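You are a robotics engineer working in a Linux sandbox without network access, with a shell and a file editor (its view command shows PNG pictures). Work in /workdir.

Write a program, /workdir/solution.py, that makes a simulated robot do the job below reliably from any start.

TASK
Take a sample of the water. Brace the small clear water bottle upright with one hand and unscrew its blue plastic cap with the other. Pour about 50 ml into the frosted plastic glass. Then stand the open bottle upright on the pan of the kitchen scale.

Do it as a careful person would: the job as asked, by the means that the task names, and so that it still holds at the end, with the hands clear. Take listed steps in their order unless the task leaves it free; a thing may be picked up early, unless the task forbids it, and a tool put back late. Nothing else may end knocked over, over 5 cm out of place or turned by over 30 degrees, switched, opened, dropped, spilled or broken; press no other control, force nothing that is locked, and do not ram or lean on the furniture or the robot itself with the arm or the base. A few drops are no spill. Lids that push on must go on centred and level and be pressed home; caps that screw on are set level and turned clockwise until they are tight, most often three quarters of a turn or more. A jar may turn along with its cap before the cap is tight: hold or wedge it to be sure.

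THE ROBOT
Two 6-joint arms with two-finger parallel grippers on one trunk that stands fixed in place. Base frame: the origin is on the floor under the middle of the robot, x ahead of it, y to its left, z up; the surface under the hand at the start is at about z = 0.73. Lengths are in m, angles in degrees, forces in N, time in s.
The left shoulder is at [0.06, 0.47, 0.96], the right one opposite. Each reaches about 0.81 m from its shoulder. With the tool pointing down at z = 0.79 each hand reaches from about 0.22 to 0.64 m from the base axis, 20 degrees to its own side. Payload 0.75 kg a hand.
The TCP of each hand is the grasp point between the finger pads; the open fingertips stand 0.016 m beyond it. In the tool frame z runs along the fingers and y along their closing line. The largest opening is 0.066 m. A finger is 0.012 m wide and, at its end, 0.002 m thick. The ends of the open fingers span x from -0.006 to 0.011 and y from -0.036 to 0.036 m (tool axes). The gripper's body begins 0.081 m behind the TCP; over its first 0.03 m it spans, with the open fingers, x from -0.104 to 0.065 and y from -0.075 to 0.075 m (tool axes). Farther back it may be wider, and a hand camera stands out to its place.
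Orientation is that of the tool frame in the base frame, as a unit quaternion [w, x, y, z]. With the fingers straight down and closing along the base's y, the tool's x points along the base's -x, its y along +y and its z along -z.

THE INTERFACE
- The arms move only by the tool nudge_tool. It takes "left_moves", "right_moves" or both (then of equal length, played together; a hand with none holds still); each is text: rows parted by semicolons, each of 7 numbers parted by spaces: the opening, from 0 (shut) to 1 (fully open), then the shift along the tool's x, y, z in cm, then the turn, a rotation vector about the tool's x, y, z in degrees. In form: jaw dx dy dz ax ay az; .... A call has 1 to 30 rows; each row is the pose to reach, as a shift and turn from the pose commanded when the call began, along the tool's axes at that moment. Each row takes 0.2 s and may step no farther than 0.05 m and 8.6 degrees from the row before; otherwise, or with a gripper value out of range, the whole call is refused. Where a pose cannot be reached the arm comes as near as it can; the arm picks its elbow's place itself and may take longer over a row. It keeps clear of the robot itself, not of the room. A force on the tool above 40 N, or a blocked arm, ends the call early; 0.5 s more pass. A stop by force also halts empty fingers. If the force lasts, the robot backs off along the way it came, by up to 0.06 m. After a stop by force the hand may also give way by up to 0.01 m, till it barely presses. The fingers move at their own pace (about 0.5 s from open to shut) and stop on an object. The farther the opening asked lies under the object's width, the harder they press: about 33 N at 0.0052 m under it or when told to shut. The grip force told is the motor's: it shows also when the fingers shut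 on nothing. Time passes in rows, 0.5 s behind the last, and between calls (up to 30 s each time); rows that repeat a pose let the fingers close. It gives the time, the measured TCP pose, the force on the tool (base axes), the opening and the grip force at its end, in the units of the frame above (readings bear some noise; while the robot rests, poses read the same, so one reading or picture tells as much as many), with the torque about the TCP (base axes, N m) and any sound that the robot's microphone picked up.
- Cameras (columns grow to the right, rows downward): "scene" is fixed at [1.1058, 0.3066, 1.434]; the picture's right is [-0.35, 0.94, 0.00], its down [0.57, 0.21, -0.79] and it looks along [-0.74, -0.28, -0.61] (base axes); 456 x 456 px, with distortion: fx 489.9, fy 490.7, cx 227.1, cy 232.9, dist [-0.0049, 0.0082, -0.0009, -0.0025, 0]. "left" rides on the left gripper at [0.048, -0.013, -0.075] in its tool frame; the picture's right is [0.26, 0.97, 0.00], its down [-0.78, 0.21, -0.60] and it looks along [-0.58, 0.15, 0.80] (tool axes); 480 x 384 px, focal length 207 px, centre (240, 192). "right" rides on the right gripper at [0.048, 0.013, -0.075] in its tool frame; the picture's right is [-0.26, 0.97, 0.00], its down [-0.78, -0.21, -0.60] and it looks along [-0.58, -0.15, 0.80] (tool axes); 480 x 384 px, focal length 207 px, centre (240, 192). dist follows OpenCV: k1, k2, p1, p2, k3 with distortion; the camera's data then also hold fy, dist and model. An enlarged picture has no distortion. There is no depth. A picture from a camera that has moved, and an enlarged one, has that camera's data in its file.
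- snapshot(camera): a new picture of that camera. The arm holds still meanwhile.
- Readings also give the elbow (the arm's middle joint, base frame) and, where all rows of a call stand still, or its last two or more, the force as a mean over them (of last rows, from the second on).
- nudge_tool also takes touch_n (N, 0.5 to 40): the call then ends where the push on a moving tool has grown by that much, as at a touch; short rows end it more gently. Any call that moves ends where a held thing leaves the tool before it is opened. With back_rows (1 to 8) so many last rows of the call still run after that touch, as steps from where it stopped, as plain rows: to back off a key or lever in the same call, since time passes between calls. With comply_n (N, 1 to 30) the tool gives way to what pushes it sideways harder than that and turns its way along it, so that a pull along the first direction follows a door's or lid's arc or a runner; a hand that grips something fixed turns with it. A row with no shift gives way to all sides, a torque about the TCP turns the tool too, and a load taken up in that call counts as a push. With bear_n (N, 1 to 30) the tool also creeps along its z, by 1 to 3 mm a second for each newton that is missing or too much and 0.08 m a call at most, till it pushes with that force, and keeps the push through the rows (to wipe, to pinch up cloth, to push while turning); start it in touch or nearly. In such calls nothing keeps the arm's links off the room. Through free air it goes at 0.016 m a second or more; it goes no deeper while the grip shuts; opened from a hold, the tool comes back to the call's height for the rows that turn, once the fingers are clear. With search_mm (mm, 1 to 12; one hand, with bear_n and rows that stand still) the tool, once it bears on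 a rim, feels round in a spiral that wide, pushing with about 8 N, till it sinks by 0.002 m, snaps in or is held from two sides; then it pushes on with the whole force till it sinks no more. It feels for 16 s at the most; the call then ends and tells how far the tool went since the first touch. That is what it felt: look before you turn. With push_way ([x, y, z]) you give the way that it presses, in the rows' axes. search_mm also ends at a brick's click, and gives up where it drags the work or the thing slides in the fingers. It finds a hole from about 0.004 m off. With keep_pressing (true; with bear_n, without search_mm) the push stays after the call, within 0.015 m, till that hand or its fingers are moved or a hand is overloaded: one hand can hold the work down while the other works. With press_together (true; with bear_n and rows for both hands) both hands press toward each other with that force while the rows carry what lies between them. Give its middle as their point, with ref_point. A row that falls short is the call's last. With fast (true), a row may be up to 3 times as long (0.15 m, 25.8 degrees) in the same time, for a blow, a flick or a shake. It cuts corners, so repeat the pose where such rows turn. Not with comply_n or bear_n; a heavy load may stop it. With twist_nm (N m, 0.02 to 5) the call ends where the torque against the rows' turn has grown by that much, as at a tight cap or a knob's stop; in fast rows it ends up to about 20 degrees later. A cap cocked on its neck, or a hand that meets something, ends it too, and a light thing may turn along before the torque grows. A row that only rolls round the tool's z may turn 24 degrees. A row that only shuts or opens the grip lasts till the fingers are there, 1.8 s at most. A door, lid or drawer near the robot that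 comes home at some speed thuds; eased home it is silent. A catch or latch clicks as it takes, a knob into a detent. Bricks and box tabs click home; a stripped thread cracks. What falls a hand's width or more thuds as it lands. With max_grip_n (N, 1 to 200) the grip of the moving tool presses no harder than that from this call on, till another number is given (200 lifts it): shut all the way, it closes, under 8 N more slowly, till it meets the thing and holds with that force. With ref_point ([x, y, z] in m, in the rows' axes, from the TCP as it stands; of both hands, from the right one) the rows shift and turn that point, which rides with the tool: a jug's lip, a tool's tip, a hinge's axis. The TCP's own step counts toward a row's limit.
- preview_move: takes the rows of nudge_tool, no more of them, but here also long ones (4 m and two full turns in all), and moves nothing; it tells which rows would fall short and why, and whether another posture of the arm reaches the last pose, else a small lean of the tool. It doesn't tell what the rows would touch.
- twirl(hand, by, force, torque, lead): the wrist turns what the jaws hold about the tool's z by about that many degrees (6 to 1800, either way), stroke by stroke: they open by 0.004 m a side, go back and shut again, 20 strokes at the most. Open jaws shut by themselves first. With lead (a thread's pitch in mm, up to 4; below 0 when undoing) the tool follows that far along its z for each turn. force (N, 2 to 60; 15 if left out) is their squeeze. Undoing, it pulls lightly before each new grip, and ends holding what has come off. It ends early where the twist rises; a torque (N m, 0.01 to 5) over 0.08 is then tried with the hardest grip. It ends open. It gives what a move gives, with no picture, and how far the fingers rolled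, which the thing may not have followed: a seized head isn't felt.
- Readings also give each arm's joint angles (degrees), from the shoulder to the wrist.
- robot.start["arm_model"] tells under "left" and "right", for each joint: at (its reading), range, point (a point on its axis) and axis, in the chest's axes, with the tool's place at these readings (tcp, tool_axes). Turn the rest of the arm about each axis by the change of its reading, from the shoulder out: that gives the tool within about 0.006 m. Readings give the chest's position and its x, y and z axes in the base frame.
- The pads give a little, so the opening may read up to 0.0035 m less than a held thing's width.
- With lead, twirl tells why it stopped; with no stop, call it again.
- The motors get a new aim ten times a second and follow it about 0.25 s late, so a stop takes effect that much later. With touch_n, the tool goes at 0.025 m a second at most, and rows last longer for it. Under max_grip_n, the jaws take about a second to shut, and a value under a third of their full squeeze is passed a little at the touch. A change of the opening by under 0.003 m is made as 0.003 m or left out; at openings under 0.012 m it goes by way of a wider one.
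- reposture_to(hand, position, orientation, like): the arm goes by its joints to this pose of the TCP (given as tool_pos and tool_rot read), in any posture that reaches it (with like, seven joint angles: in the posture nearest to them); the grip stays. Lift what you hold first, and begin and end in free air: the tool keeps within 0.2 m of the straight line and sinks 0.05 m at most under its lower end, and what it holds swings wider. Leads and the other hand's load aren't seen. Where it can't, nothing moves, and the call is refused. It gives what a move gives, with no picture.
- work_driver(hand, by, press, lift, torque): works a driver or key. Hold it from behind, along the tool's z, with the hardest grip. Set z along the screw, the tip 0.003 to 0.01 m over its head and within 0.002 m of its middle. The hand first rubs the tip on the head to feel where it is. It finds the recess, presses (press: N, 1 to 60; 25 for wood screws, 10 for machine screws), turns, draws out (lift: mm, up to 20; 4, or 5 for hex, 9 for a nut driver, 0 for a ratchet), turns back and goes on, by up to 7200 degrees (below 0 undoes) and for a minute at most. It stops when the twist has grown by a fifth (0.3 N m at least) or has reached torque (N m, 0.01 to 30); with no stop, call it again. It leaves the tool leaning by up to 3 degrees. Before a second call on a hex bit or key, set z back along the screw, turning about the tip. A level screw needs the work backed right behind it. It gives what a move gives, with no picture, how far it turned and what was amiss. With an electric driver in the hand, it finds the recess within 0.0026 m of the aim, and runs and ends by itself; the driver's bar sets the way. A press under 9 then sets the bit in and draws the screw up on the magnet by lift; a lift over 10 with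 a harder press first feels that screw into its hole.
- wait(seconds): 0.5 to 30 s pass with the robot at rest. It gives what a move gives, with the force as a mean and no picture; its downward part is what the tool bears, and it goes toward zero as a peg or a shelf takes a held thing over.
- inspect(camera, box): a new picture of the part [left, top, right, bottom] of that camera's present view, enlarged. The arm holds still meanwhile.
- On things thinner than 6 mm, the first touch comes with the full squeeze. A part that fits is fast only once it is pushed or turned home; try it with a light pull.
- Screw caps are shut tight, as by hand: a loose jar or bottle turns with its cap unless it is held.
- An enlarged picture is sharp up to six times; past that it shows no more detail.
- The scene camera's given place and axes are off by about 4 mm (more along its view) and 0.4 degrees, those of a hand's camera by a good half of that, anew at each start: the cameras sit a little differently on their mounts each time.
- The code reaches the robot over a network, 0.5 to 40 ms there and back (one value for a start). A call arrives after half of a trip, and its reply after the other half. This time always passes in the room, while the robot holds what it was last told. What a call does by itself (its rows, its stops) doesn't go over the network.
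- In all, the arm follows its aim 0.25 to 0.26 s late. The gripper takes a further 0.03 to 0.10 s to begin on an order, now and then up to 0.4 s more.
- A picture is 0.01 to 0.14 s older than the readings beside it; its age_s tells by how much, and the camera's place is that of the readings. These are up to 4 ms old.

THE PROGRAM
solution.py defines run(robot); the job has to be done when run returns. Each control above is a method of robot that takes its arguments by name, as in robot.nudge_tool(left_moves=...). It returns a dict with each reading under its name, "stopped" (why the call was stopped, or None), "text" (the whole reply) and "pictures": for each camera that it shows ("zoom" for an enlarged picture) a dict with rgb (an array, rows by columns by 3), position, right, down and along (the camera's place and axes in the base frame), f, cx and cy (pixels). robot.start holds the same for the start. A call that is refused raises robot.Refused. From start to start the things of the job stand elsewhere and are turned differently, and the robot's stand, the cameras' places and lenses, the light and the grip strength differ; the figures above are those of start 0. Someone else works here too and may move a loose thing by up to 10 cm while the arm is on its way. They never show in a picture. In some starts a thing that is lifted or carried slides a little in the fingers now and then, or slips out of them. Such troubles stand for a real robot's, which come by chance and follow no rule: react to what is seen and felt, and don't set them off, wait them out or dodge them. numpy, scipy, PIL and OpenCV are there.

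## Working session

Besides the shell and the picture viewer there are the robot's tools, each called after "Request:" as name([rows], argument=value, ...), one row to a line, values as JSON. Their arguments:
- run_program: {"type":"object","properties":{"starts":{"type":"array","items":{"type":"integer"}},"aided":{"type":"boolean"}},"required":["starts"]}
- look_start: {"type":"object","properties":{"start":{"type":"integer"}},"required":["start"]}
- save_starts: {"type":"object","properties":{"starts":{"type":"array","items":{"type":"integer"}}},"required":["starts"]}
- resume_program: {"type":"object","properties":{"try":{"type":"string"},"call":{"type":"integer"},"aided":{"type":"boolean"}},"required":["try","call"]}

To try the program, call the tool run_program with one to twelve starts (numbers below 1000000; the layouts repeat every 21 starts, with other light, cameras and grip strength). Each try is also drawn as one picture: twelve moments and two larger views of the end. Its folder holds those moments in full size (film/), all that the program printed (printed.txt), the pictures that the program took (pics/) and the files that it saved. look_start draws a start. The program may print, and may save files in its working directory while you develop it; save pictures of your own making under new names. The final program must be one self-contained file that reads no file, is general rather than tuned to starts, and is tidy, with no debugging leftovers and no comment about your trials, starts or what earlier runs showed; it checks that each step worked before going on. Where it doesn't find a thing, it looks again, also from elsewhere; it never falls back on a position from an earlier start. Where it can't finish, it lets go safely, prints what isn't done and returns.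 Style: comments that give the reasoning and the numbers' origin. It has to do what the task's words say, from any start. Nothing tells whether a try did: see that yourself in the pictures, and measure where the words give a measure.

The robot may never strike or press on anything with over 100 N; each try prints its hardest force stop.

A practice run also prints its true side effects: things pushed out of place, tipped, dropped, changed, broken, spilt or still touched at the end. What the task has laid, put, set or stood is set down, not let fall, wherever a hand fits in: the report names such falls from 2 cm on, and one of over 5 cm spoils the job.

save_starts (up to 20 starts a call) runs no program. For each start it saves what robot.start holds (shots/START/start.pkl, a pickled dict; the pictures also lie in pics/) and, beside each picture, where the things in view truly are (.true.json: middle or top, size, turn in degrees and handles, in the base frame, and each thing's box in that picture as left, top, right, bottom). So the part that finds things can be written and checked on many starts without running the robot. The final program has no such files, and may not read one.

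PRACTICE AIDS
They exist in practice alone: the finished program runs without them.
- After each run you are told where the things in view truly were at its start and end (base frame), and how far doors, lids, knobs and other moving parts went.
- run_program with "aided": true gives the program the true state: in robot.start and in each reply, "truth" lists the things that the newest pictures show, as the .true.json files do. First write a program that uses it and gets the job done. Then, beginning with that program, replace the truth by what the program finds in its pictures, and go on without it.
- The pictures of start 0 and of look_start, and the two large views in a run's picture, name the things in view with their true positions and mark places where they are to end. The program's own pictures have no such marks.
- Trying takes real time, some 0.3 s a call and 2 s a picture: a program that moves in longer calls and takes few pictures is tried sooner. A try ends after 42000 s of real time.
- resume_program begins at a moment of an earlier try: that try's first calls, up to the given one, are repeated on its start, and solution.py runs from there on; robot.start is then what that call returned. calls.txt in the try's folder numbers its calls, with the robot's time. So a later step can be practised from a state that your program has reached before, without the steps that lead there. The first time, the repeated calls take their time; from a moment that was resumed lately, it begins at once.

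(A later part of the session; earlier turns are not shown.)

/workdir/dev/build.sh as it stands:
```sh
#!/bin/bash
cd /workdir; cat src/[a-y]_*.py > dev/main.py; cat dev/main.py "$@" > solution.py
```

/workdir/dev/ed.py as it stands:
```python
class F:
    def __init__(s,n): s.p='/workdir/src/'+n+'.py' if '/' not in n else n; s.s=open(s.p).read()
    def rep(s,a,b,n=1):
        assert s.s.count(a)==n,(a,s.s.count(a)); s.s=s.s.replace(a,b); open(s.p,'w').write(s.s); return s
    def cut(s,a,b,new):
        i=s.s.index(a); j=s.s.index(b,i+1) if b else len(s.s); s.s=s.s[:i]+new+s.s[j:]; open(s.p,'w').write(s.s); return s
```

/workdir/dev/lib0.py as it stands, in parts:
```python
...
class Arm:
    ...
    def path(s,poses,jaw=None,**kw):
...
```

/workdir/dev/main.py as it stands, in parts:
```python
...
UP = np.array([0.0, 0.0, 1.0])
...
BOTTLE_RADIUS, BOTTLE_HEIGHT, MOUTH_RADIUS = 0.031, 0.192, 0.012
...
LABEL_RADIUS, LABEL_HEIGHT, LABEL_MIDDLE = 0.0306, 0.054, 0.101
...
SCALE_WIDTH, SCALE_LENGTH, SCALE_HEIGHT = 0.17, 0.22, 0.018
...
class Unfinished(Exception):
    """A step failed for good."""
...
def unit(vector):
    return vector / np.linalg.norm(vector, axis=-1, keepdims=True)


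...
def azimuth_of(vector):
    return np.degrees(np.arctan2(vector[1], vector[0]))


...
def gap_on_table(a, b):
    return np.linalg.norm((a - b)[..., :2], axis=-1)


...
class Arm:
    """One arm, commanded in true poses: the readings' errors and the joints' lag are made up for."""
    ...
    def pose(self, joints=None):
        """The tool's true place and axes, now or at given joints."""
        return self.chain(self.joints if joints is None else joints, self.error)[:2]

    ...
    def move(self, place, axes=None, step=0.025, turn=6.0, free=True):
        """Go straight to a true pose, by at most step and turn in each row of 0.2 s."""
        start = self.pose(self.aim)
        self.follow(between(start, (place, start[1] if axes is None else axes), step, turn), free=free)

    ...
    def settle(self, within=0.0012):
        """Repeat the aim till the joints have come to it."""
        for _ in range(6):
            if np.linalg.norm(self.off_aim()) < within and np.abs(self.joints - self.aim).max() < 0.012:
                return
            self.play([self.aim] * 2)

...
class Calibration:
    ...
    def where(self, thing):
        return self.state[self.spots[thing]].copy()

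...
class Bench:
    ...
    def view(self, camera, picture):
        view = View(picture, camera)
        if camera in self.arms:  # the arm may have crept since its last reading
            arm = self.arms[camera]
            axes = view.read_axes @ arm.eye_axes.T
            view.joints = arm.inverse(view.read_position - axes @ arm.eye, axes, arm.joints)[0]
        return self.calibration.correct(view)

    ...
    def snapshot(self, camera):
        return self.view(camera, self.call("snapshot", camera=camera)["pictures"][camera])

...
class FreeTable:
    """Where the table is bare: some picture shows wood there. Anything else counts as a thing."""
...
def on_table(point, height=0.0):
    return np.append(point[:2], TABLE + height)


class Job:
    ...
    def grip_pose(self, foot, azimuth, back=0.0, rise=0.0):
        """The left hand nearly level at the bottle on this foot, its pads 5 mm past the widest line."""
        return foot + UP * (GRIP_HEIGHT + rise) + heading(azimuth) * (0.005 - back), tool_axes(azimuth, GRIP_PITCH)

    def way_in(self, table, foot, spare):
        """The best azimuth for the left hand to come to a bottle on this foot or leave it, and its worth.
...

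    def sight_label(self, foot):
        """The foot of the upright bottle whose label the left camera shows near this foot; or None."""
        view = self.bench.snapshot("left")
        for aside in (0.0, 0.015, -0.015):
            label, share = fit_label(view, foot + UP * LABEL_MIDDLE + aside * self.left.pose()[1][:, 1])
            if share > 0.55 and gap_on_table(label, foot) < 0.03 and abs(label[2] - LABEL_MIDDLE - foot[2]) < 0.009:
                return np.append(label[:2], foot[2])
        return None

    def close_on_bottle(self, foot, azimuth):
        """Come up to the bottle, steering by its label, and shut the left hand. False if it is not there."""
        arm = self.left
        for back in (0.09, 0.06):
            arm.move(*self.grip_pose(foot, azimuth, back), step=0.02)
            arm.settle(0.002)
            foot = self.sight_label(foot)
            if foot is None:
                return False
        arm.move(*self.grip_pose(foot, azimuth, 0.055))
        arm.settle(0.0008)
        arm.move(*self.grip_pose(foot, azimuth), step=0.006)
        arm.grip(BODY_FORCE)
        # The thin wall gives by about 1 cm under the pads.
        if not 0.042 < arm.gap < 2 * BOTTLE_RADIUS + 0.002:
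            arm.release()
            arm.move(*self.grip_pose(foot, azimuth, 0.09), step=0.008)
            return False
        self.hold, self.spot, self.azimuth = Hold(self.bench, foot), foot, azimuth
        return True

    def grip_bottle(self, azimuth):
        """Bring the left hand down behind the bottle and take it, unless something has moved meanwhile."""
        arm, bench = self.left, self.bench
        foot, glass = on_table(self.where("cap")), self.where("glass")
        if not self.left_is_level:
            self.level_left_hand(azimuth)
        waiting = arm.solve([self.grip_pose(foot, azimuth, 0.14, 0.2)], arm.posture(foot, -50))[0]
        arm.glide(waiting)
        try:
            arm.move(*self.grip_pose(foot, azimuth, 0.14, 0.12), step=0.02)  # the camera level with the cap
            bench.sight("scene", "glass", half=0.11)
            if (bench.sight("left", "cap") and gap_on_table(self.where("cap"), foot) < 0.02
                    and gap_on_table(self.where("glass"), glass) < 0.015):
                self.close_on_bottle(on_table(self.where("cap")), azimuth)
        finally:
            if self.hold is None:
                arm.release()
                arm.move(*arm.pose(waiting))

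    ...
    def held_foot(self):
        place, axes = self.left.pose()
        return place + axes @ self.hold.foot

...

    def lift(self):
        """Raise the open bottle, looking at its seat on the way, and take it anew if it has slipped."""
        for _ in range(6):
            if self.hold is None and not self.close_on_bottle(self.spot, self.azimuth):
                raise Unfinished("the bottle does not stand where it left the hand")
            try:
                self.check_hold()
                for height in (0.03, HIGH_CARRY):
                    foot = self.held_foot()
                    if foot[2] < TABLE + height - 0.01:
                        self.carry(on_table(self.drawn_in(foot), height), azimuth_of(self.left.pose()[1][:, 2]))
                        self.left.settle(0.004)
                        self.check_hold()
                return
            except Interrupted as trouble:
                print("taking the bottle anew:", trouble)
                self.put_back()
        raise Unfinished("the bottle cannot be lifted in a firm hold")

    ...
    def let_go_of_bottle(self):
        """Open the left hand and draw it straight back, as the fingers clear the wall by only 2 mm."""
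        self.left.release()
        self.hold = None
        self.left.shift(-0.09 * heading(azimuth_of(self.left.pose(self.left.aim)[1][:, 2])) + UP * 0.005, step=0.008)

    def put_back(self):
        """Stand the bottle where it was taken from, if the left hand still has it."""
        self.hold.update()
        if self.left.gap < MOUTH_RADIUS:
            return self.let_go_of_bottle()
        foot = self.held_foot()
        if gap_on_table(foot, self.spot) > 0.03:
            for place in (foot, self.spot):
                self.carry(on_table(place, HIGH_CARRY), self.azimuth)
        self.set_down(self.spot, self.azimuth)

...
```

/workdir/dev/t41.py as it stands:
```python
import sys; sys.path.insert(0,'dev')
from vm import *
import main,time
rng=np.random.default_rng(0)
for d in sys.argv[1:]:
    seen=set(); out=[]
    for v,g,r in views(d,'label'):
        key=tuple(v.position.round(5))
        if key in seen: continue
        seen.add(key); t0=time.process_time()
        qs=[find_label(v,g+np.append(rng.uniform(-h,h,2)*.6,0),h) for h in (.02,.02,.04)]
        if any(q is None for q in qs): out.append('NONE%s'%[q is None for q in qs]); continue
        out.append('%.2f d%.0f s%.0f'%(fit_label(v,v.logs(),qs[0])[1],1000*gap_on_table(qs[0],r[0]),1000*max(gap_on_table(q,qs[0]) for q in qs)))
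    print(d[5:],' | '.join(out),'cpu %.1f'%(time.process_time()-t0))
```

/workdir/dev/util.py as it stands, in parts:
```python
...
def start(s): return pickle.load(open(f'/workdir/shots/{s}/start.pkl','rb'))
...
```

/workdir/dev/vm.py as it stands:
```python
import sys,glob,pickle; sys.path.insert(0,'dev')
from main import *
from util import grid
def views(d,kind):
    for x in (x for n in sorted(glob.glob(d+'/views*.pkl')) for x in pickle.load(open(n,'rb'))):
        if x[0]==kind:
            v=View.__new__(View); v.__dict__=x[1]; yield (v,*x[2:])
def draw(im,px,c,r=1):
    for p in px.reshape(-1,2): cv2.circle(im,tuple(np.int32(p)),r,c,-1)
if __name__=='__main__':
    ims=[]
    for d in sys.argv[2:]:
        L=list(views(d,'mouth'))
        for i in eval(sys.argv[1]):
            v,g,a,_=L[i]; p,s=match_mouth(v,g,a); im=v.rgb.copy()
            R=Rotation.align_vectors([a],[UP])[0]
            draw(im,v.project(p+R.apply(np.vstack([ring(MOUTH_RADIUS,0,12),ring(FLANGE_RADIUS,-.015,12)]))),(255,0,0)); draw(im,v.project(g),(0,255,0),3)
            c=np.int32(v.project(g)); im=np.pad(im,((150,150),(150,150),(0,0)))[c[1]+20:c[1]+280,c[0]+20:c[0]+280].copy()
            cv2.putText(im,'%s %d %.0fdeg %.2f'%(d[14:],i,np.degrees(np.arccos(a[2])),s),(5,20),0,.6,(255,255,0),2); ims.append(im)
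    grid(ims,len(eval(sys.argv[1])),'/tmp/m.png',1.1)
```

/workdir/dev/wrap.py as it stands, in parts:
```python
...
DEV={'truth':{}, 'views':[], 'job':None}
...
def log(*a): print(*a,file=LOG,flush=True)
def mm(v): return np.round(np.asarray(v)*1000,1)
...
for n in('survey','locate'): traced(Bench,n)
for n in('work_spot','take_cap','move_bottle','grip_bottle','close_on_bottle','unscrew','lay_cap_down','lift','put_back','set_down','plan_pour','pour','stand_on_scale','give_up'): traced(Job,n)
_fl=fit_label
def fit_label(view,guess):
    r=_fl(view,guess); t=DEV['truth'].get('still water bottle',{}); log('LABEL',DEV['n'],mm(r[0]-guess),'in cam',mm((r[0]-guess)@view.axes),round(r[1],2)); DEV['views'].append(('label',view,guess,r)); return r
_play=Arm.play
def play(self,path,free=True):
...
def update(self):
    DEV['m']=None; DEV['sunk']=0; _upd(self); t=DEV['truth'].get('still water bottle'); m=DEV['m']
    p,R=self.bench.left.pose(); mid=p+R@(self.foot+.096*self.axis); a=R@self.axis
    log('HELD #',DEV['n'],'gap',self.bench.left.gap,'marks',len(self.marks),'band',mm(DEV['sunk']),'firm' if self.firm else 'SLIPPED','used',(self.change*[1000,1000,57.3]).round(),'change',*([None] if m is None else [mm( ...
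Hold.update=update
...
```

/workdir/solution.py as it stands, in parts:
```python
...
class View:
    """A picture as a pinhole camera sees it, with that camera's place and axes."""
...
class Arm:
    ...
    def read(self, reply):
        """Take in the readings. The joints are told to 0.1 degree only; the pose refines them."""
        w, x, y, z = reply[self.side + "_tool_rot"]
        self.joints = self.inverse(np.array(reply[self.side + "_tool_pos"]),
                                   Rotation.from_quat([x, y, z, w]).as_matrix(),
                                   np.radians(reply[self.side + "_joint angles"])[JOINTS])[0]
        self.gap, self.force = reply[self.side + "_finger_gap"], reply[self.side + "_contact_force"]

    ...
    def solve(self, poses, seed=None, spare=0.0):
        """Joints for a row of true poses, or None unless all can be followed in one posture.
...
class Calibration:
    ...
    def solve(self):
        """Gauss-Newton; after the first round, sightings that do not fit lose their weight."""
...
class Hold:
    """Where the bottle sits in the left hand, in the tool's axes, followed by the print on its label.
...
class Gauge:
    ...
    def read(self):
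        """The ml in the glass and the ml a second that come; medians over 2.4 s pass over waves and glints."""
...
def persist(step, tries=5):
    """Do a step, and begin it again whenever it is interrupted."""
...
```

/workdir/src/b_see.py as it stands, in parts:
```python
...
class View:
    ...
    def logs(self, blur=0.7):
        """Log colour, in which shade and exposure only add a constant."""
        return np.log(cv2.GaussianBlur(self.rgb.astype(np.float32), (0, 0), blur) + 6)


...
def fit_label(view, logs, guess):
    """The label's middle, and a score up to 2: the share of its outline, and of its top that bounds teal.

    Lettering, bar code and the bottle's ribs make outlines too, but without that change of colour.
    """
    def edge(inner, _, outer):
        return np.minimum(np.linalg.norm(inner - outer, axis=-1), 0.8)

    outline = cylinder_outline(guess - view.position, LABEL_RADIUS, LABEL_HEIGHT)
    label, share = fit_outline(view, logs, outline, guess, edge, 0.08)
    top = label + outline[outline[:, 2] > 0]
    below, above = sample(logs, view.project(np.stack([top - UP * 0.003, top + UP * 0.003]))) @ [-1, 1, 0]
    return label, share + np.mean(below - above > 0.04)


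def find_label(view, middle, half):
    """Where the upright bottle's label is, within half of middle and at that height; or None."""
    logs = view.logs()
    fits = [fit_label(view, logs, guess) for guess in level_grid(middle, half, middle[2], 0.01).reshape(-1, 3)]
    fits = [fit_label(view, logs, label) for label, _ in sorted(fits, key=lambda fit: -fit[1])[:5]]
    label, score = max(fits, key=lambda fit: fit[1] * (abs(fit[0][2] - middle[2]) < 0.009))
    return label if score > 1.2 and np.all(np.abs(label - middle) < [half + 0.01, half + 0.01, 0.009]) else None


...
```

View /tmp/m.png

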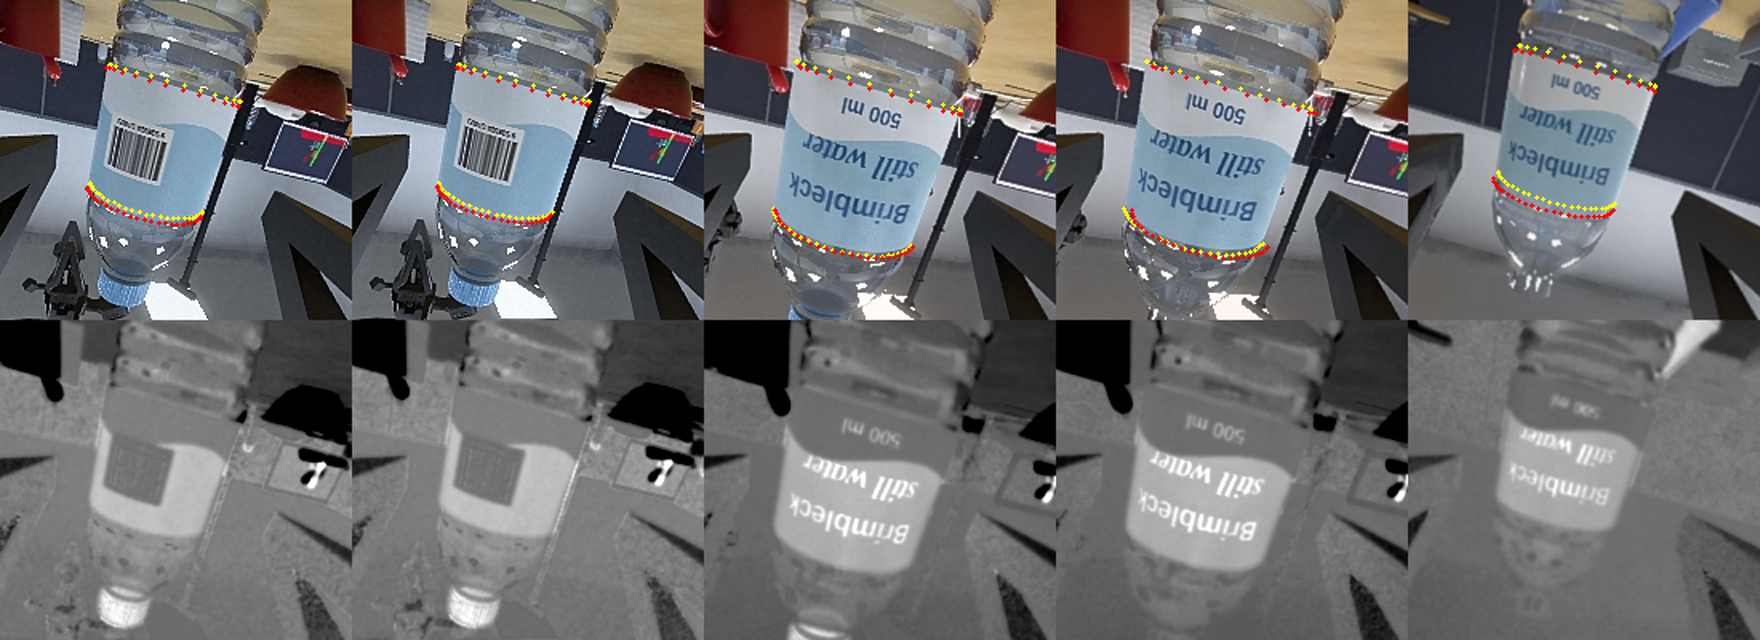

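```bash
cd /workdir; sed -i 's/np.stack(\[top - UP \* 0.003, top + UP \* 0.003\])/np.stack([top - UP * 0.006, top + UP * 0.002])/' src/b_see.py; dev/build.sh; python dev/t41.py runs/031_start43 runs/033_* runs/029_start8 runs/032_* runs/02[0-3]* | sed 's/cpu.*//'; cat > dev/t43.py <<'E'
import sys; sys.path.insert(0,'dev')
from vm import *
S=[]
for d in sys.argv[1:]:
    for v,g,r in list(views(d,'label'))[:3]:
        side=unit(np.cross(UP,g-v.position))
        for s in(-.1,.1): S.append(find_label(v,g+s*side,.04) is not None)
print(sum(S),len(S))
E
python dev/t43.py runs/033_* runs/02[0-3]*
```

```text
031_start43 1.77 d0 s0 | 1.75 d0 s0 | 1.77 d0 s0 | 1.73 d0 s0 | 1.83 d0 s0 | 1.75 d0 s0 | 1.74 d0 s0 
033_start14 1.69 d0 s0 | 1.76 d0 s0 | 1.79 d0 s0 
033_start2 1.79 d1 s0 | 1.65 d0 s1 | 1.75 d0 s0 
033_start33 1.67 d0 s0 | 1.74 d0 s0 | 1.68 d0 s0 
033_start40 1.94 d0 s0 | 1.77 d0 s0 | 1.75 d0 s0 
033_start49 1.62 d1 s0 | 1.70 d0 s0 | 1.79 d0 s0 
033_start53 1.77 d0 s0 | 1.69 d0 s0 | 1.77 d0 s0 
029_start8 1.71 d0 s0 | 1.72 d1 s0 
032_start40 1.81 d0 s0 | 1.77 d0 s1 | 1.68 d0 s0 
032_start49 1.73 d0 s1 | 1.77 d0 s0 | 1.79 d0 s0 
020_start1 1.77 d0 s0 | 1.77 d0 s0 
020_start12 1.62 d0 s0 | 1.70 d0 s0 | 1.62 d0 s1 
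020_start26 1.84 d0 s0 | 1.93 d0 s0 
020_start7 1.71 d0 s0 | 1.62 d0 s1 | 1.69 d0 s0 | 1.60 d0 s0 | 1.73 d0 s0 | 1.69 d0 s0 | 1.71 d1 s0 | 1.59 d0 s0 
021_start0 1.75 d0 s0 | 1.75 d0 s0 | 1.60 d0 s0 
021_start1 1.83 d0 s0 | 1.77 d0 s0 | 1.59 d0 s0 
021_start26 1.88 d0 s0 | 1.75 d0 s0 
021_start7 1.71 d0 s1 | 1.43 d4 s3 | 1.69 d0 s0 | 1.41 d0 s0 | 1.71 d0 s0 | 1.65 d0 s0 | 1.73 d1 s0 | 1.62 d0 s0 | 1.71 d0 s0 | 1.53 d4 s0 | 1.77 d0 s0 | 1.39 d2 s1 
022_start1 1.79 d1 s0 | 1.75 d0 s0 | 1.69 d0 s0 
022_start2 1.77 d0 s0 | 1.66 d0 s0 | 1.81 d0 s0 | 1.64 d0 s0 | 1.85 d0 s0 
022_start26 1.75 d0 s0 | 1.75 d0 s0 | 1.59 d0 s0 
022_start7 1.71 d0 s0 | 1.60 d0 s0 | 1.79 d1 s0 
023_start2 1.67 d0 s0 | 1.67 d0 s0 | 1.76 d0 s0 
023_start3 1.75 d0 s0 | 1.60 d1 s1 | 1.63 d0 s0 
6 114
```

```bash
cd /workdir; python - <<'E'
import sys; sys.path.insert(0,'dev')
from ed import F
f=F('b_see'); f.rep("score > 1.2 and","score > 1.3 and")
f=F('g_job')
f.cut("    def sight_label(self, foot):","    def close_on_bottle",'''    def sight_label(self, foot, half=0.025):
        """The foot of the upright bottle whose label the left camera shows near this foot; or None."""
        label = find_label(self.bench.snapshot("left"), foot + UP * LABEL_MIDDLE, half)
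        return None if label is None else np.append(label[:2], foot[2])

''')
f.rep('''    def lift(self):
''','''    def take_anew(self):
        """Find the open bottle where it left the hand, if need be from other sides, and take it."""
        table = FreeTable(self.bench)
        for swivel, half in ((0, 0.05), (0, 0.11), (15, 0.11), (-15, 0.11)):
            with contextlib.suppress(Unreachable):
                self.left.move(*self.grip_pose(self.spot, self.azimuth + swivel, 0.13, 0.03), step=0.02)
                self.left.settle(0.003)
                foot = self.sight_label(self.spot, half)
                azimuth = None if foot is None else self.way_in(table, foot, spare=4)[0]
                if azimuth is not None and self.close_on_bottle(foot, azimuth):
                    return
        raise Unfinished("the bottle does not stand where it left the hand")

    def lift(self):
''')
f.rep('''            if self.hold is None and not self.close_on_bottle(self.spot, self.azimuth):
                raise Unfinished("the bottle does not stand where it left the hand")
''','''            if self.hold is None:
                self.take_anew()
''')
f.cut("    def put_back(self):","        if gap_on_table(foot, self.spot) > 0.03:",'''    def put_back(self):
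        """Stand the bottle where it was taken from; or, if it has dropped out, note where to look for it."""
        self.hold.update()
        foot = self.held_foot()
        if self.left.gap < MOUTH_RADIUS:
            self.spot = on_table(foot, SCALE_HEIGHT * (gap_on_table(foot, self.where("scale")) < SCALE_WIDTH / 2))
            self.azimuth = azimuth_of(self.left.pose()[1][:, 2])
            return self.let_go_of_bottle()
''')
f=F('/workdir/dev/wrap.py')
f.cut("_fl=fit_label","_play=Arm.play",'''_fl=find_label
def find_label(view,guess,half):
    r=_fl(view,guess,half); log('LABEL',DEV['n'],half,*([None] if r is None else [mm(r-guess),round(fit_label(view,view.logs(),r)[1],2)])); DEV['views'].append(('label',view,guess,(guess if r is None else r,0))); return r
''')
f.rep("'lift','put_back'","'lift','take_anew','put_back'")
E
dev/build.sh dev/wrap.py
```

```text
(no output)
```

Request:
run_program(starts=[43,17,7,40], aided=true)

```text
start 43: the program ran to its end; ended at 380 s after 402 calls; force stops 0; side effects: none; picture: runs/034_start43/film.png
truly, at the start (base frame, m): still water bottle middle [0.576, -0.134, 0.826], turned -165.0 degrees; frosted plastic glass middle [0.492, 0.242, 0.763], turned -125.0 degrees; kitchen scale pan top [0.66, 0.118, 0.748], turned 0.0 degrees; steel nail middle [0.353, -0.707, 0.835], turned -97.0 degrees; steel nail middle [0.345, -0.753, 0.835], turned -97.0 degrees; steel nail middle [0.358, -0.663, 0.835], turned -97.0 degrees; steel nail middle [0.341, -0.8, 0.835], turned -97.0 degrees; steel nail middle [0.335, -0.847, 0.835], turned -97.0 degrees; polystyrene foam block middle [0.35, -0.752, 0.776], turned -97.0 degrees; tape lock slider middle [0.519, -0.697, 0.747], slid to 0.0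 (shut 0.0, open 0.007); plastic spoon middle [0.317, -0.446, 0.785], turned -149.0 degrees; tape measure middle [0.551, -0.678, 0.747], turned -143.0 degrees; large plastic mug middle [0.301, -0.439, 0.773], turned 120.0 degrees; bottle cap middle [0.576, -0.134, 0.918], turned -165.0 degrees; wrist strap middle [0.593, -0.75, 0.736]; yellow tape marker middle [0.559, -0.872, 0.73], turned -101.0 degrees
truly, at the end (base frame, m): still water bottle middle [0.658, 0.123, 0.844], turned -94.0 degrees; frosted plastic glass middle [0.492, 0.242, 0.763], turned -125.0 degrees; kitchen scale pan top [0.66, 0.118, 0.748], turned 0.0 degrees; steel nail middle [0.345, -0.753, 0.835], turned -97.0 degrees; steel nail middle [0.353, -0.707, 0.835], turned -97.0 degrees; steel nail middle [0.335, -0.847, 0.835], turned -97.0 degrees; steel nail middle [0.358, -0.663, 0.835], turned -97.0 degrees; kitchen scale middle [0.66, 0.1, 0.739], turned 0.0 degrees; polystyrene foam block middle [0.35, -0.752, 0.776], turned -97.0 degrees; wooden cube middle [0.605, 0.345, 0.75], turned -78.0 degrees; kitchen scale tare button middle [0.715, 0.014, 0.749], slid to -0.0 (shut 0.0, open 0.002); wooden cube middle [0.73, 0.262, 0.75], turned -82.0 degrees; wooden cube middle [0.635, 0.405, 0.75], turned -63.0 degrees; wooden cube middle [0.535, 0.46, 0.75], turned -49.0 degrees; plastic spoon middle [0.317, -0.446, 0.785], turned -149.0 degrees; large plastic mug middle [0.301, -0.439, 0.773], turned 120.0 degrees
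truly, parts that move: tape lock slider slides from 0 (shut) to 7 (open) mm: 0 at the start, 0 to 0 on the way, 0 at the end; kitchen scale tare button slides from 0 (shut) to 2 (open) mm: -0 at the start, -0 to -0 on the way, -0 at the end; measuring tape hook slides from 0 (shut) to 45 (open) mm: -0 at the start, -0 to -0 on the way, -0 at the end
trying again: the bottle has slipped
taking the bottle anew: the bottle has slipped
poured 50 ml
done

start 17: the program ran to its end; ended at 236 s after 295 calls; force stops 0; side effects: none; picture: runs/034_start17/film.png
truly, at the start (base frame, m): still water bottle middle [0.339, -0.116, 0.826], turned 38.0 degrees; frosted plastic glass middle [0.455, 0.156, 0.763], turned 36.0 degrees; kitchen scale pan top [0.61, 0.068, 0.748], turned 0.0 degrees; bottle cap middle [0.339, -0.116, 0.918], turned 38.0 degrees; wooden cube middle [0.555, 0.295, 0.75], turned -78.0 degrees; kitchen scale middle [0.61, 0.05, 0.739], turned 0.0 degrees; plastic spoon middle [0.267, -0.496, 0.785], turned -149.0 degrees; wooden cube middle [0.485, 0.41, 0.75], turned -49.0 degrees
truly, at the end (base frame, m): still water bottle middle [0.607, 0.07, 0.844], turned 74.0 degrees; frosted plastic glass middle [0.455, 0.156, 0.763], turned 37.0 degrees; kitchen scale pan top [0.61, 0.068, 0.748], turned 0.0 degrees; plastic spoon middle [0.267, -0.496, 0.785], turned -149.0 degrees; wooden cube middle [0.555, 0.295, 0.75], turned -78.0 degrees; large plastic mug middle [0.251, -0.489, 0.773], turned 120.0 degrees; wooden cube middle [0.68, 0.212, 0.75], turned -82.0 degrees; kitchen scale middle [0.61, 0.05, 0.739], turned 0.0 degrees; wooden cube middle [0.585, 0.355, 0.75], turned -63.0 degrees; wooden cube middle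 [0.485, 0.41, 0.75], turned -49.0 degrees; kitchen scale tare button middle [0.665, -0.036, 0.749], slid to -0.0 (shut 0.0, open 0.002); bottle cap middle [0.482, -0.257, 0.738], turned 173.0 degrees; funnel middle [0.85, 0.1, 0.792], turned -70.0 degrees; sorting tray middle [0.83, 0.31, 0.745], turned -87.0 degrees
truly, parts that move: kitchen scale tare button slides from 0 (shut) to 2 (open) mm: -0 at the start, -0 to -0 on the way, -0 at the end; measuring tape hook slides from 0 (shut) to 45 (open) mm: -0 at the start, -0 to -0 on the way, -0 at the end
taking the bottle anew: the bottle has slipped
poured 51 ml
done

start 7: the program ran to its end; ended at 287 s after 299 calls; force stops 0; side effects: none; picture: runs/034_start7/film.png
truly, at the start (base frame, m): still water bottle middle [0.453, -0.029, 0.826], turned -159.0 degrees; frosted plastic glass middle [0.357, 0.0, 0.763], turned 53.0 degrees; kitchen scale pan top [0.61, 0.068, 0.748], turned 0.0 degrees; bottle cap middle [0.453, -0.029, 0.918], turned -159.0 degrees; wooden cube middle [0.555, 0.295, 0.75], turned -78.0 degrees; plastic spoon middle [0.267, -0.496, 0.785], turned -149.0 degrees; kitchen scale middle [0.61, 0.05, 0.739], turned 0.0 degrees; wooden cube middle [0.485, 0.41, 0.75], turned -49.0 degrees; wooden cube middle [0.585, 0.355, 0.75], turned -63.0 degrees; large plastic mug middle [0.251, -0.49, 0.773], turned 120.0 degrees
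truly, at the end (base frame, m): still water bottle middle [0.61, 0.068, 0.844], turned -120.0 degrees; frosted plastic glass middle [0.357, 0.0, 0.763], turned 53.0 degrees; kitchen scale pan top [0.61, 0.068, 0.748], turned 0.0 degrees; steel nail middle [0.307, -0.714, 0.835], turned -97.0 degrees; steel nail middle [0.295, -0.803, 0.835], turned -97.0 degrees; steel nail middle [0.29, -0.85, 0.835], turned -97.0 degrees; steel nail middle [0.285, -0.897, 0.835], turned -97.0 degrees; polystyrene foam block middle [0.299, -0.802, 0.776], turned -97.0 degrees; kitchen scale middle [0.61, 0.05, 0.739], turned 0.0 degrees; wooden cube middle [0.555, 0.295, 0.75], turned -78.0 degrees; wooden cube middle [0.68, 0.212, 0.75], turned -82.0 degrees; wooden cube middle [0.585, 0.355, 0.75], turned -63.0 degrees; kitchen scale tare button middle [0.665, -0.036, 0.749], slid to -0.0 (shut 0.0, open 0.002); wooden cube middle [0.485, 0.41, 0.75], turned -49.0 degrees; measuring tape hook middle [0.46, -0.719, 0.747], slid to -0.0 (shut 0.0, open 0.045); tape lock slider middle [0.468, -0.748, 0.747], slid to 0.0 (shut 0.0, open 0.007)
truly, parts that move: measuring tape hook slides from 0 (shut) to 45 (open) mm: -0 at the start, -0 to -0 on the way, -0 at the end; kitchen scale tare button slides from 0 (shut) to 2 (open) mm: -0 at the start, -0 to -0 on the way, -0 at the end; tape lock slider slides from 0 (shut) to 7 (open) mm: 0 at the start, 0 to 0 on the way, 0 at the end
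poured 51 ml
done

start 40: the program ran to its end; ended at 247 s after 311 calls; force stops 0; side effects: none; picture: runs/034_start40/film.png
truly, at the start (base frame, m): still water bottle middle [0.546, -0.194, 0.826], turned 61.0 degrees; frosted plastic glass middle [0.452, -0.067, 0.763], turned 159.0 degrees; kitchen scale pan top [0.61, 0.068, 0.748], turned 0.0 degrees; bottle cap middle [0.546, -0.194, 0.918], turned 61.0 degrees; plastic spoon middle [0.267, -0.496, 0.785], turned -149.0 degrees
truly, at the end (base frame, m): still water bottle middle [0.615, 0.065, 0.844], turned 121.0 degrees; frosted plastic glass middle [0.452, -0.067, 0.763], turned 160.0 degrees; kitchen scale pan top [0.61, 0.068, 0.748], turned 0.0 degrees; plastic spoon middle [0.267, -0.496, 0.785], turned -149.0 degrees; large plastic mug middle [0.251, -0.489, 0.773], turned 120.0 degrees; kitchen scale middle [0.61, 0.05, 0.739], turned 0.0 degrees; wooden cube middle [0.555, 0.295, 0.75], turned -78.0 degrees; wooden cube middle [0.68, 0.212, 0.75], turned -82.0 degrees; bottle cap middle [0.427, -0.318, 0.738], turned -146.0 degrees; steel nail middle [0.308, -0.713, 0.835], turned -97.0 degrees; wooden cube middle [0.585, 0.355, 0.75], turned -63.0 degrees; kitchen scale tare button middle [0.665, -0.036, 0.749], slid to -0.0 (shut 0.0, open 0.002); wooden cube middle [0.485, 0.41, 0.75], turned -49.0 degrees; steel nail middle [0.303, -0.757, 0.835], turned -97.0 degrees; funnel middle [0.85, 0.1, 0.792], turned -70.0 degrees
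truly, parts that move: kitchen scale tare button slides from 0 (shut) to 2 (open) mm: -0 at the start, -0 to -0 on the way, -0 at the end; measuring tape hook slides from 0 (shut) to 45 (open) mm: -0 at the start, -0 to -0 on the way, -0 at the end
poured 52 ml
done
```

```bash
cd /workdir; for s in 43 17; do echo == $s; grep -E "HELD|>> (lift|put_back|take_anew|set_down|pour|stand)|RAISE|REST|LABEL|TEXT" runs/034_start$s/log.txt | sed 's/marks [0-9]* //; s/true-believed in tool/tb/' | cut -c1-150 | awk '{k=$0; if($1=="HELD"){ match($0,/used \[[^]]*\]/); k=substr($0,RSTART,RLENGTH); gsub(/[-. ]/,"",k)}; if(k!=p) print; p=k}' | head -48; done
```

```text
== 43
LABEL 103 0.025 [-0.9  1.4  1.4] 1.77
LABEL 106 0.025 [ 2.7 -4.   1.8] 1.75
#140 t=196.7 >> pour
#140 t=196.7 >> lift
HELD # 141 gap 0.0502 band 0 firm used [0. 0. 0.] change None tb [-0.4 -3.2  1.3] tilt 0 believed 0.3
HELD # 145 gap 0.0502 band 0.0 firm used [-0. -0. -1.] change [-0.  -0.1] [-0.6  0.1] tb [-0.5 -2.9  1.5] tilt 1 believed 0.5
HELD # 155 gap 0.0491 band 1.0 firm used [ 3. -4. -4.] change [ 2.5 -3.6] [-4.  -3.1] tb [ 1.   0.2 -3.2] tilt 5 believed 4.8
HELD # 159 gap 0.0489 band 1.0 firm used [ 2. -4. -4.] change [ 2.3 -3.6] [-4.4 -3.1] tb [ 2.2  0.  -2.8] tilt 40 believed 39.5
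HELD # 195 gap 0.0489 band 1.0 firm used [ 2. -4. -5.] change [ 2.1 -3.6] [-4.8 -3. ] tb [ 2.7 -1.  -3.1] tilt 58 believed 58.2
HELD # 199 gap 0.0491 band 6.0 SLIPPED used [  3.  -6. -15.] change [ 3.3 -5.6] [-14.6  -1.3] tb [ 4.8 -0.4 -1.2] tilt 59 believed 58.7
   RAISE pour the bottle has slipped
#203 t=247.9 >> pour
#203 t=247.9 >> lift
HELD # 204 gap 0.0489 band 13.0 SLIPPED used [  7.  -4. -18.] change [ 7.  -4.2] [-17.7  -1.6] tb [ 3.7 -0.2 -1.8] tilt 1 believed 3.1
#204 t=248.0 >> put_back
HELD # 205 gap 0.0489 band 13.0 SLIPPED used [  7.  -5. -18.] change [ 6.8 -4.6] [-18.3  -1.6] tb [ 4.  -0.2 -1.5] tilt 1 believed 3.7
   RAISE move the left arm cannot reach [ 0.4  -0.12  0.94]
#207 t=258.4 >> set_down [ 0.3985 -0.103   0.73  ] -69.46359458210327
   RAISE move the left arm cannot reach [ 0.4  -0.12  0.86]
#211 t=267.6 >> take_anew
LABEL 215 0.05 [-7.3  5.5  2.2] 1.6
LABEL 217 0.025 [ 1.1 -3.8  0.9] 1.77
LABEL 222 0.025 [ 2.2 -4.5  1.4] 1.75
HELD # 230 gap 0.0508 band 0 firm used [0. 0. 0.] change None tb [-0.3 -1.2  1.7] tilt 0 believed 0.0
HELD # 233 gap 0.0508 band 0.0 firm used [-0.  0. -1.] change [-0.1  0. ] [-1.4 -0.1] tb [ 0.3 -1.4  1.3] tilt 1 believed 0.9
HELD # 237 gap 0.0504 band 0.0 firm used [ 1. -1. -3.] change [ 1.  -1.5] [-2.5 -2.9] tb [ 0.  -1.   2.2] tilt 1 believed 1.0
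HELD # 245 gap 0.0502 band 0.0 firm used [ 1. -1. -2.] change [ 1.2 -1.3] [-2.1 -2.9] tb [ 1.3  1.3 -2.1] tilt 1 believed 1.1
HELD # 248 gap 0.05 band 1.0 firm used [ 1. -3. -6.] change [ 1.4 -3.3] [-6.1 -4.4] tb [ 2.2  0.8 -2.2] tilt 39 believed 38.5
HELD # 255 gap 0.05 band 1.0 firm used [ 2. -3. -6.] change [ 1.5 -3.4] [-5.9 -4.3] tb [ 2.9  0.1 -1.8] tilt 45 believed 44.2
HELD # 259 gap 0.05 band 1.0 firm used [ 1. -3. -6.] change [ 1.4 -3.4] [-6.1 -4.3] tb [ 3.1  0.  -2.4] tilt 46 believed 45.7
HELD # 275 gap 0.05 band 1.0 firm used [ 1. -4. -6.] change [ 1.2 -3.5] [-6.4 -4.2] tb [ 3.4 -0.1 -1.6] tilt 54 believed 54.0
HELD # 279 gap 0.05 band 1.0 firm used [ 1. -3. -6.] change [ 1.4 -3.4] [-6.  -4.2] tb [ 2.5  0.5 -1.9] tilt 56 believed 55.9
HELD # 295 gap 0.0502 band 1.0 firm used [ 1. -3. -7.] change [ 1.  -3.4] [-6.7 -4.3] tb [ 3.9  1.  -1.2] tilt 65 believed 63.9
HELD # 299 gap 0.0502 band 1.0 firm used [ 1. -3. -6.] change [ 1.2 -3.2] [-6.3 -4.3] tb [ 3.3  0.6 -1.6] tilt 67 believed 66.1
HELD # 323 gap 0.0502 band 1.0 firm used [ 2. -3. -6.] change [ 1.5 -3.2] [-5.7 -4.2] tb [ 2.9  0.3 -1.9] tilt 78 believed 77.2
HELD # 327 gap 0.0502 band 1.0 firm used [ 1. -3. -6.] change [ 1.5 -3.2] [-5.7 -4.2] tb [ 2.6  0.3 -1.7] tilt 79 believed 78.1
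HELD # 339 gap 0.0502 band 1.0 firm used [ 2. -3. -6.] change [ 1.5 -3.3] [-5.7 -4.2] tb [ 3.3  0.1 -1.7] tilt 82 believed 81.2
HELD # 343 gap 0.0502 band 1.0 firm used [ 1. -3. -6.] change [ 1.5 -3.3] [-5.8 -4.2] tb [ 2.7  0.  -1.7] tilt 83 believed 82.3
REST 49.7 [49.7 49.7 49.7] after [45.7  6.4] lag 0.63 tilt 84.2
#389 t=360.4 >> stand_on_scale
#389 t=360.4 >> lift
HELD # 390 gap 0.0493 band 1.0 firm used [ 1. -3. -6.] change [ 1.3 -3.2] [-6.  -4.3] tb [ 3.   1.3 -1.9] tilt 2 believed 0.3
#394 t=366.4 >> set_down [0.659  0.1219 0.748 ] -10.181058543921303
LABEL 401 0.025 [-2.8 -0.6  2.3] 1.6
== 17
LABEL 64 0.025 [-1.5 -0.7  1.7] 1.66
LABEL 66 0.025 [ 1.1 -2.8  2.4] 1.7
#88 t=122.3 >> pour
#88 t=122.3 >> lift
HELD # 89 gap 0.0512 band 0 firm used [0. 0. 0.] change None tb [-0.5 -0.1 -0. ] tilt 0 believed 0.2
HELD # 92 gap 0.0519 band 28.0 SLIPPED used [24.  4. -7.] change [24.4  4.2] [-7.4  0.9] tb [ 2.3 -0.5  0.4] tilt 1 believed 6.8
#92 t=125.3 >> put_back
HELD # 93 gap 0.0519 band 28.0 SLIPPED used [25.  5. -6.] change [24.9  4.7] [-6.4  0.8] tb [ 1.8 -1.5 -0.1] tilt 1 believed 5.8
#93 t=125.6 >> set_down [ 0.3387 -0.1167  0.73  ] -84.44481709038192
#96 t=131.8 >> take_anew
LABEL 100 0.05 [-3.3  8.6  1.7] 1.73
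LABEL 102 0.025 [ 0.2 -5.7  1.3] 1.75
LABEL 104 0.025 [ 0.9 -3.1  2. ] 1.65
HELD # 109 gap 0.051 band 0 firm used [0. 0. 0.] change None tb [ 0.1  0.6 -0.8] tilt 0 believed 0.0
HELD # 121 gap 0.0493 band 1.0 firm used [ 6. -3. -3.] change [ 5.7 -3.3] [-3.2  4.1] tb [-2.3  1.3 -3.5] tilt 4 believed 4.2
HELD # 145 gap 0.0493 band 4.0 firm used [ 5. -3. -3.] change [ 5.4 -3.2] [-3.5  4. ] tb [ 0.7  3.1 -4. ] tilt 50 believed 49.6
HELD # 149 gap 0.0493 band 4.0 firm used [ 6. -3. -2.] change [ 6.2 -3.3] [-2.4  4.2] tb [-0.   3.1 -3.8] tilt 52 believed 52.3
HELD # 153 gap 0.0493 band 4.0 firm used [ 6. -3. -4.] change [ 5.5 -3.4] [-3.5  4.1] tb [ 1.5  2.8 -3.9] tilt 54 believed 54.0
HELD # 157 gap 0.0493 band 4.0 firm used [ 6. -3. -3.] change [ 5.8 -3.3] [-3.   4.1] tb [ 0.6  2.3 -3.3] tilt 56 believed 56.4
HELD # 169 gap 0.0493 band 3.0 firm used [ 5. -3. -4.] change [ 5.5 -3.4] [-3.6  4.1] tb [ 1.5  2.6 -2.9] tilt 62 believed 62.1
HELD # 173 gap 0.0493 band 3.0 firm used [ 6. -3. -3.] change [ 5.9 -3.4] [-2.8  4.2] tb [ 0.8  2.5 -2.8] tilt 64 believed 64.0
HELD # 177 gap 0.0493 band 2.0 firm used [ 6. -4. -3.] change [ 6.1 -3.6] [-2.8  4.3] tb [ 0.9  2.2 -3.1] tilt 66 believed 66.2
HELD # 181 gap 0.0493 band 2.0 firm used [ 6. -3. -3.] change [ 5.9 -3.4] [-2.8  4.2] tb [ 1.3  2.6 -3.1] tilt 68 believed 67.8
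HELD # 189 gap 0.0493 band 2.0 firm used [ 6. -4. -3.] change [ 6.1 -3.5] [-2.7  4.2] tb [ 1.2  2.8 -3.2] tilt 73 believed 72.4
HELD # 193 gap 0.0493 band 3.0 firm used [ 6. -3. -3.] change [ 5.9 -3.4] [-2.9  4.2] tb [ 2.2  2.7 -2.9] tilt 74 believed 73.7
HELD # 205 gap 0.0493 band 3.0 firm used [ 6. -3. -2.] change [ 6.1 -3.4] [-2.5  4.2] tb [ 1.4  2.9 -3. ] tilt 79 believed 78.5
HELD # 209 gap 0.0493 band 3.0 firm used [ 6. -3. -3.] change [ 6.  -3.3] [-2.8  4.1] tb [ 1.9  2.4 -2.9] tilt 79 believed 79.1
REST 50.6 [50.6 50.6 50.6] after [46.3  4.6] lag 0.95 tilt 84.9
#280 t=214.8 >> stand_on_scale
#280 t=214.8 >> lift
HELD # 281 gap 0.0491 band 2.0 firm used [ 5. -3. -3.] change [ 5.4 -3.3] [-3.5  4. ] tb [-1.4  1.2 -3.3] tilt 1 believed 0.5
HELD # 284 gap 0.0493 band 6.0 firm used [ 9. -3. -4.] change [ 8.8 -3.2] [-4.5  4.6] tb [-1.3 -1.5 -3. ] tilt 1 believed 0.5
#285 t=220.4 >> set_down [0.6081 0.0692 0.748 ] -56.095631409355114
LABEL 294 0.025 [-0.6  0.6 -0.7] 1.83
```

```bash
cd /workdir; ls dev; grep -l -i resume dev/*.py; grep -l "start.pkl" dev/*.py; sed -n '183,190p' runs/031_start43/calls.txt | cut -c1-200
```

```text
__pycache__
build.sh
cal.txt
ed.py
g.sh
hard.py
lib0.py
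lib1.py
lift_exp.py
m0.png
m12.png
main.py
mont.py
pour0.py
state.pkl
summ.py
t1.py
t10.py
t11.py
t12.py
t13.py
t14.py
t15.py
t16.py
t17.py
t18.py
t19.py
t2.py
t20.py
t21.py
t22.py
t23.py
t24.py
t25.py
t26.py
t27.py
t3.py
t30.py
t31.py
t32.py
t33.py
t34.py
t35.py
t36.py
t37.py
t38.py
t39.py
t4.py
t40.py
t41.py
t42.py
t43.py
t5.py
t6.py
t7.py
t8.py
t9.py
util.py
v.png
v2.png
vg.py
vm.py
wrap.py
dev/summ.py
dev/util.py
183 239.2 s nudge_tool
184 239.2 s snapshot
185 241.8 s nudge_tool
186 241.8 s snapshot
187 242.7 s reposture_to
188 244.6 s nudge_tool
189 247.7 s nudge_tool
190 249.6 s nudge_tool
```

```bash
cd /workdir; cat > dev/dump.py <<'E'

import base64,zlib
def _carry(self,*a,**k):
    b=self.bench; r=b.robot; b.robot=None
    def plain(o): return {k:(plain(v) if type(v).__name__ in('View',) else v) for k,v in o.__dict__.items()}
    c=b.calibration
    S=dict(cal={k:v for k,v in c.__dict__.items() if k!='arms'},over=[v.__dict__ for v in b.overviews],hold={k:v for k,v in self.hold.__dict__.items() if k!='bench'},
           spot=self.spot,azimuth=self.azimuth,start={k:v for k,v in r.start.items() if k!='truth'},sag=(self.left.sag,self.right.sag))
    pickle.dump(S,open('state.pkl','wb')); b.robot=r
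    raise SystemExit
Job.carry=_carry
_run2=run
def run(robot):
    try: _run2(robot)
    except SystemExit: pass
E
dev/build.sh dev/wrap.py dev/dump.py
```

```text
(no output)
```

Request:
run_program(starts=[43], aided=true)

```text
start 43: the program ran to its end; ended at 196 s after 139 calls; force stops 0; side effects: bottle blue is still touched; picture: runs/035_start43/film.png
truly, at the start (base frame, m): still water bottle middle [0.576, -0.134, 0.826], turned -165.0 degrees; frosted plastic glass middle [0.492, 0.242, 0.763], turned -125.0 degrees; kitchen scale pan top [0.66, 0.118, 0.748], turned 0.0 degrees; steel nail middle [0.353, -0.707, 0.835], turned -97.0 degrees; steel nail middle [0.345, -0.753, 0.835], turned -97.0 degrees; steel nail middle [0.358, -0.663, 0.835], turned -97.0 degrees; steel nail middle [0.341, -0.8, 0.835], turned -97.0 degrees; steel nail middle [0.335, -0.847, 0.835], turned -97.0 degrees; polystyrene foam block middle [0.35, -0.752, 0.776], turned -97.0 degrees; tape lock slider middle [0.519, -0.697, 0.747], slid to 0.0 (shut 0.0, open 0.007); plastic spoon middle [0.317, -0.446, 0.785], turned -149.0 degrees; tape measure middle [0.551, -0.678, 0.747], turned -143.0 degrees; large plastic mug middle [0.301, -0.439, 0.773], turned 120.0 degrees; bottle cap middle [0.576, -0.134, 0.918], turned -165.0 degrees; wrist strap middle [0.593, -0.75, 0.736]; yellow tape marker middle [0.559, -0.872, 0.73], turned -101.0 degrees
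truly, at the end (base frame, m): still water bottle middle [0.403, -0.107, 0.826], turned -149.0 degrees; frosted plastic glass middle [0.492, 0.242, 0.763], turned -125.0 degrees; kitchen scale pan top [0.66, 0.118, 0.748], turned 0.0 degrees; bottle cap middle [0.495, -0.292, 0.738], turned -9.0 degrees; steel nail middle [0.345, -0.753, 0.835], turned -97.0 degrees; steel nail middle [0.353, -0.707, 0.835], turned -97.0 degrees; steel nail middle [0.358, -0.663, 0.835], turned -97.0 degrees; polystyrene foam block middle [0.35, -0.752, 0.776], turned -97.0 degrees; plastic spoon middle [0.317, -0.446, 0.785], turned -149.0 degrees; kitchen scale middle [0.66, 0.1, 0.739], turned 0.0 degrees; kitchen scale tare button middle [0.715, 0.014, 0.749], slid to -0.0 (shut 0.0, open 0.002); large plastic mug middle [0.301, -0.439, 0.773], turned 120.0 degrees
truly, parts that move: tape lock slider slides from 0 (shut) to 7 (open) mm: 0 at the start, 0 to 0 on the way, 0 at the end; kitchen scale tare button slides from 0 (shut) to 2 (open) mm: -0 at the start, -0 to -0 on the way, -0 at the end; measuring tape hook slides from 0 (shut) to 45 (open) mm: -0 at the start, -0 to -0 on the way, -0 at the end
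```

```bash
cd /workdir; python - <<'E'
import base64,zlib
b=base64.b64encode(zlib.compress(open('runs/035_start43/state.pkl','rb').read(),1)).decode()
print(len(b)/1e6)
open('dev/resume.py','w').write('''
import base64,zlib
STATE="%s"
def run(robot):
    S=pickle.loads(zlib.decompress(base64.b64decode(STATE))); now=robot.start
    class R:
        Refused=robot.Refused; start=S['start']
        def __getattr__(s,k): return getattr(robot,k)
    job=Job(R()); b=job.bench; b.calibration.__dict__.update(S['cal']); b.calibration.solve()
    b.overviews=[]
    for d in S['over']: v=View.__new__(View); v.__dict__=d; b.overviews.append(v)
    for a,s in zip((job.left,job.right),S['sag']): a.read(now); a.aim=a.joints; a.sag=s
    job.left.opening=0.0; job.left_is_level=True
    job.hold=Hold.__new__(Hold); job.hold.__dict__=dict(S['hold'],bench=b); job.spot,job.azimuth=S['spot'],S['azimuth']
    persist(job.pour); persist(job.stand_on_scale); print('done')
'''%b)
E
dev/build.sh dev/wrap.py dev/resume.py; ls -la solution.py
```

```text
12.100852
-rw-r--r-- 1 agent agent 12200047 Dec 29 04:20 solution.py
```

Request:
resume_program(try="031_start43", call=185, aided=true)

```text
start 43: the program crashed; ended at 308 s after 44 calls; force stops 0; side effects: bottle blue is still touched; picture: runs/036_start43/film.png
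truly, at the start (base frame, m): still water bottle middle [0.576, -0.134, 0.826], turned -165.0 degrees; frosted plastic glass middle [0.492, 0.242, 0.763], turned -125.0 degrees; kitchen scale pan top [0.66, 0.118, 0.748], turned 0.0 degrees; steel nail middle [0.353, -0.707, 0.835], turned -97.0 degrees; steel nail middle [0.345, -0.753, 0.835], turned -97.0 degrees; steel nail middle [0.358, -0.663, 0.835], turned -97.0 degrees; steel nail middle [0.341, -0.8, 0.835], turned -97.0 degrees; steel nail middle [0.335, -0.847, 0.835], turned -97.0 degrees; polystyrene foam block middle [0.35, -0.752, 0.776], turned -97.0 degrees; tape lock slider middle [0.519, -0.697, 0.747], slid to 0.0 (shut 0.0, open 0.007); plastic spoon middle [0.317, -0.446, 0.785], turned -149.0 degrees; tape measure middle [0.551, -0.678, 0.747], turned -143.0 degrees; large plastic mug middle [0.301, -0.439, 0.773], turned 120.0 degrees; bottle cap middle [0.576, -0.134, 0.918], turned -165.0 degrees; wrist strap middle [0.593, -0.75, 0.736]; yellow tape marker middle [0.559, -0.872, 0.73], turned -101.0 degrees
truly, at the end (base frame, m): still water bottle middle [0.473, 0.321, 0.926], turned -83.0 degrees; frosted plastic glass middle [0.492, 0.242, 0.763], turned -125.0 degrees; kitchen scale pan top [0.66, 0.118, 0.748], turned 0.0 degrees; wooden cube middle [0.605, 0.345, 0.75], turned -78.0 degrees; wooden cube middle [0.535, 0.46, 0.75], turned -49.0 degrees; wooden cube middle [0.635, 0.405, 0.75], turned -63.0 degrees; steel nail middle [0.345, -0.753, 0.835], turned -97.0 degrees; steel nail middle [0.353, -0.707, 0.835], turned -97.0 degrees; steel nail middle [0.358, -0.663, 0.835], turned -97.0 degrees; polystyrene foam block middle [0.35, -0.752, 0.776], turned -97.0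 degrees; wooden cube middle [0.73, 0.262, 0.75], turned -82.0 degrees; sponge middle [0.6, 0.58, 0.746]; kitchen scale middle [0.66, 0.1, 0.739], turned 0.0 degrees; wooden cube middle [0.74, 0.452, 0.75], turned -112.0 degrees; wooden cube middle [0.4, 0.6, 0.75], turned -90.0 degrees; plastic spoon middle [0.317, -0.446, 0.785], turned -149.0 degrees
truly, parts that move: tape lock slider slides from 0 (shut) to 7 (open) mm: 0 at the start, 0 to 0 on the way, 0 at the end; kitchen scale tare button slides from 0 (shut) to 2 (open) mm: -0 at the start, -0 to -0 on the way, -0 at the end
taking the bottle anew: the bottle has slipped
Traceback (most recent call last):
  File "solution.py", line 1897, in run
    persist(job.pour); persist(job.stand_on_scale); print('done')
    ~~~~~~~^^^^^^^^^^
  File "solution.py", line 1756, in persist
    return step()
  File "solution.py", line 1809, in g
    try: r=f(self,*a,**k)
           ~^^^^^^^^^^^^^
  File "solution.py", line 1659, in pour
    print(f"poured {self.fill(plan):.0f} ml")
                    ~~~~~~~~~^^^^^^
  File "solution.py", line 1699, in fill
    tilt = max(self.tip_on(plan, tilt) - 14, START_TILT - 10)  # far enough back to stop the stream at once
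               ~~~~~~~~~~~^^^^^^^^^^^^
  File "solution.py", line 1682, in tip_on
    self.hold.sight_mouth()
    ~~~~~~~~~~~~~~~~~~~~~^^
  File "solution.py", line 1850, in sm
    log('MOUTH #',DEV['n'],r,'score %.2f cpu %.2f'%DEV['mouth'],'trim',mm(self.mouth_trim),'mouth in tool',mm(m),'lag',mm(p+R@m-p2-R2@m)); return r
                                                   ~~~^^^^^^^^^
KeyError: 'mouth'
```

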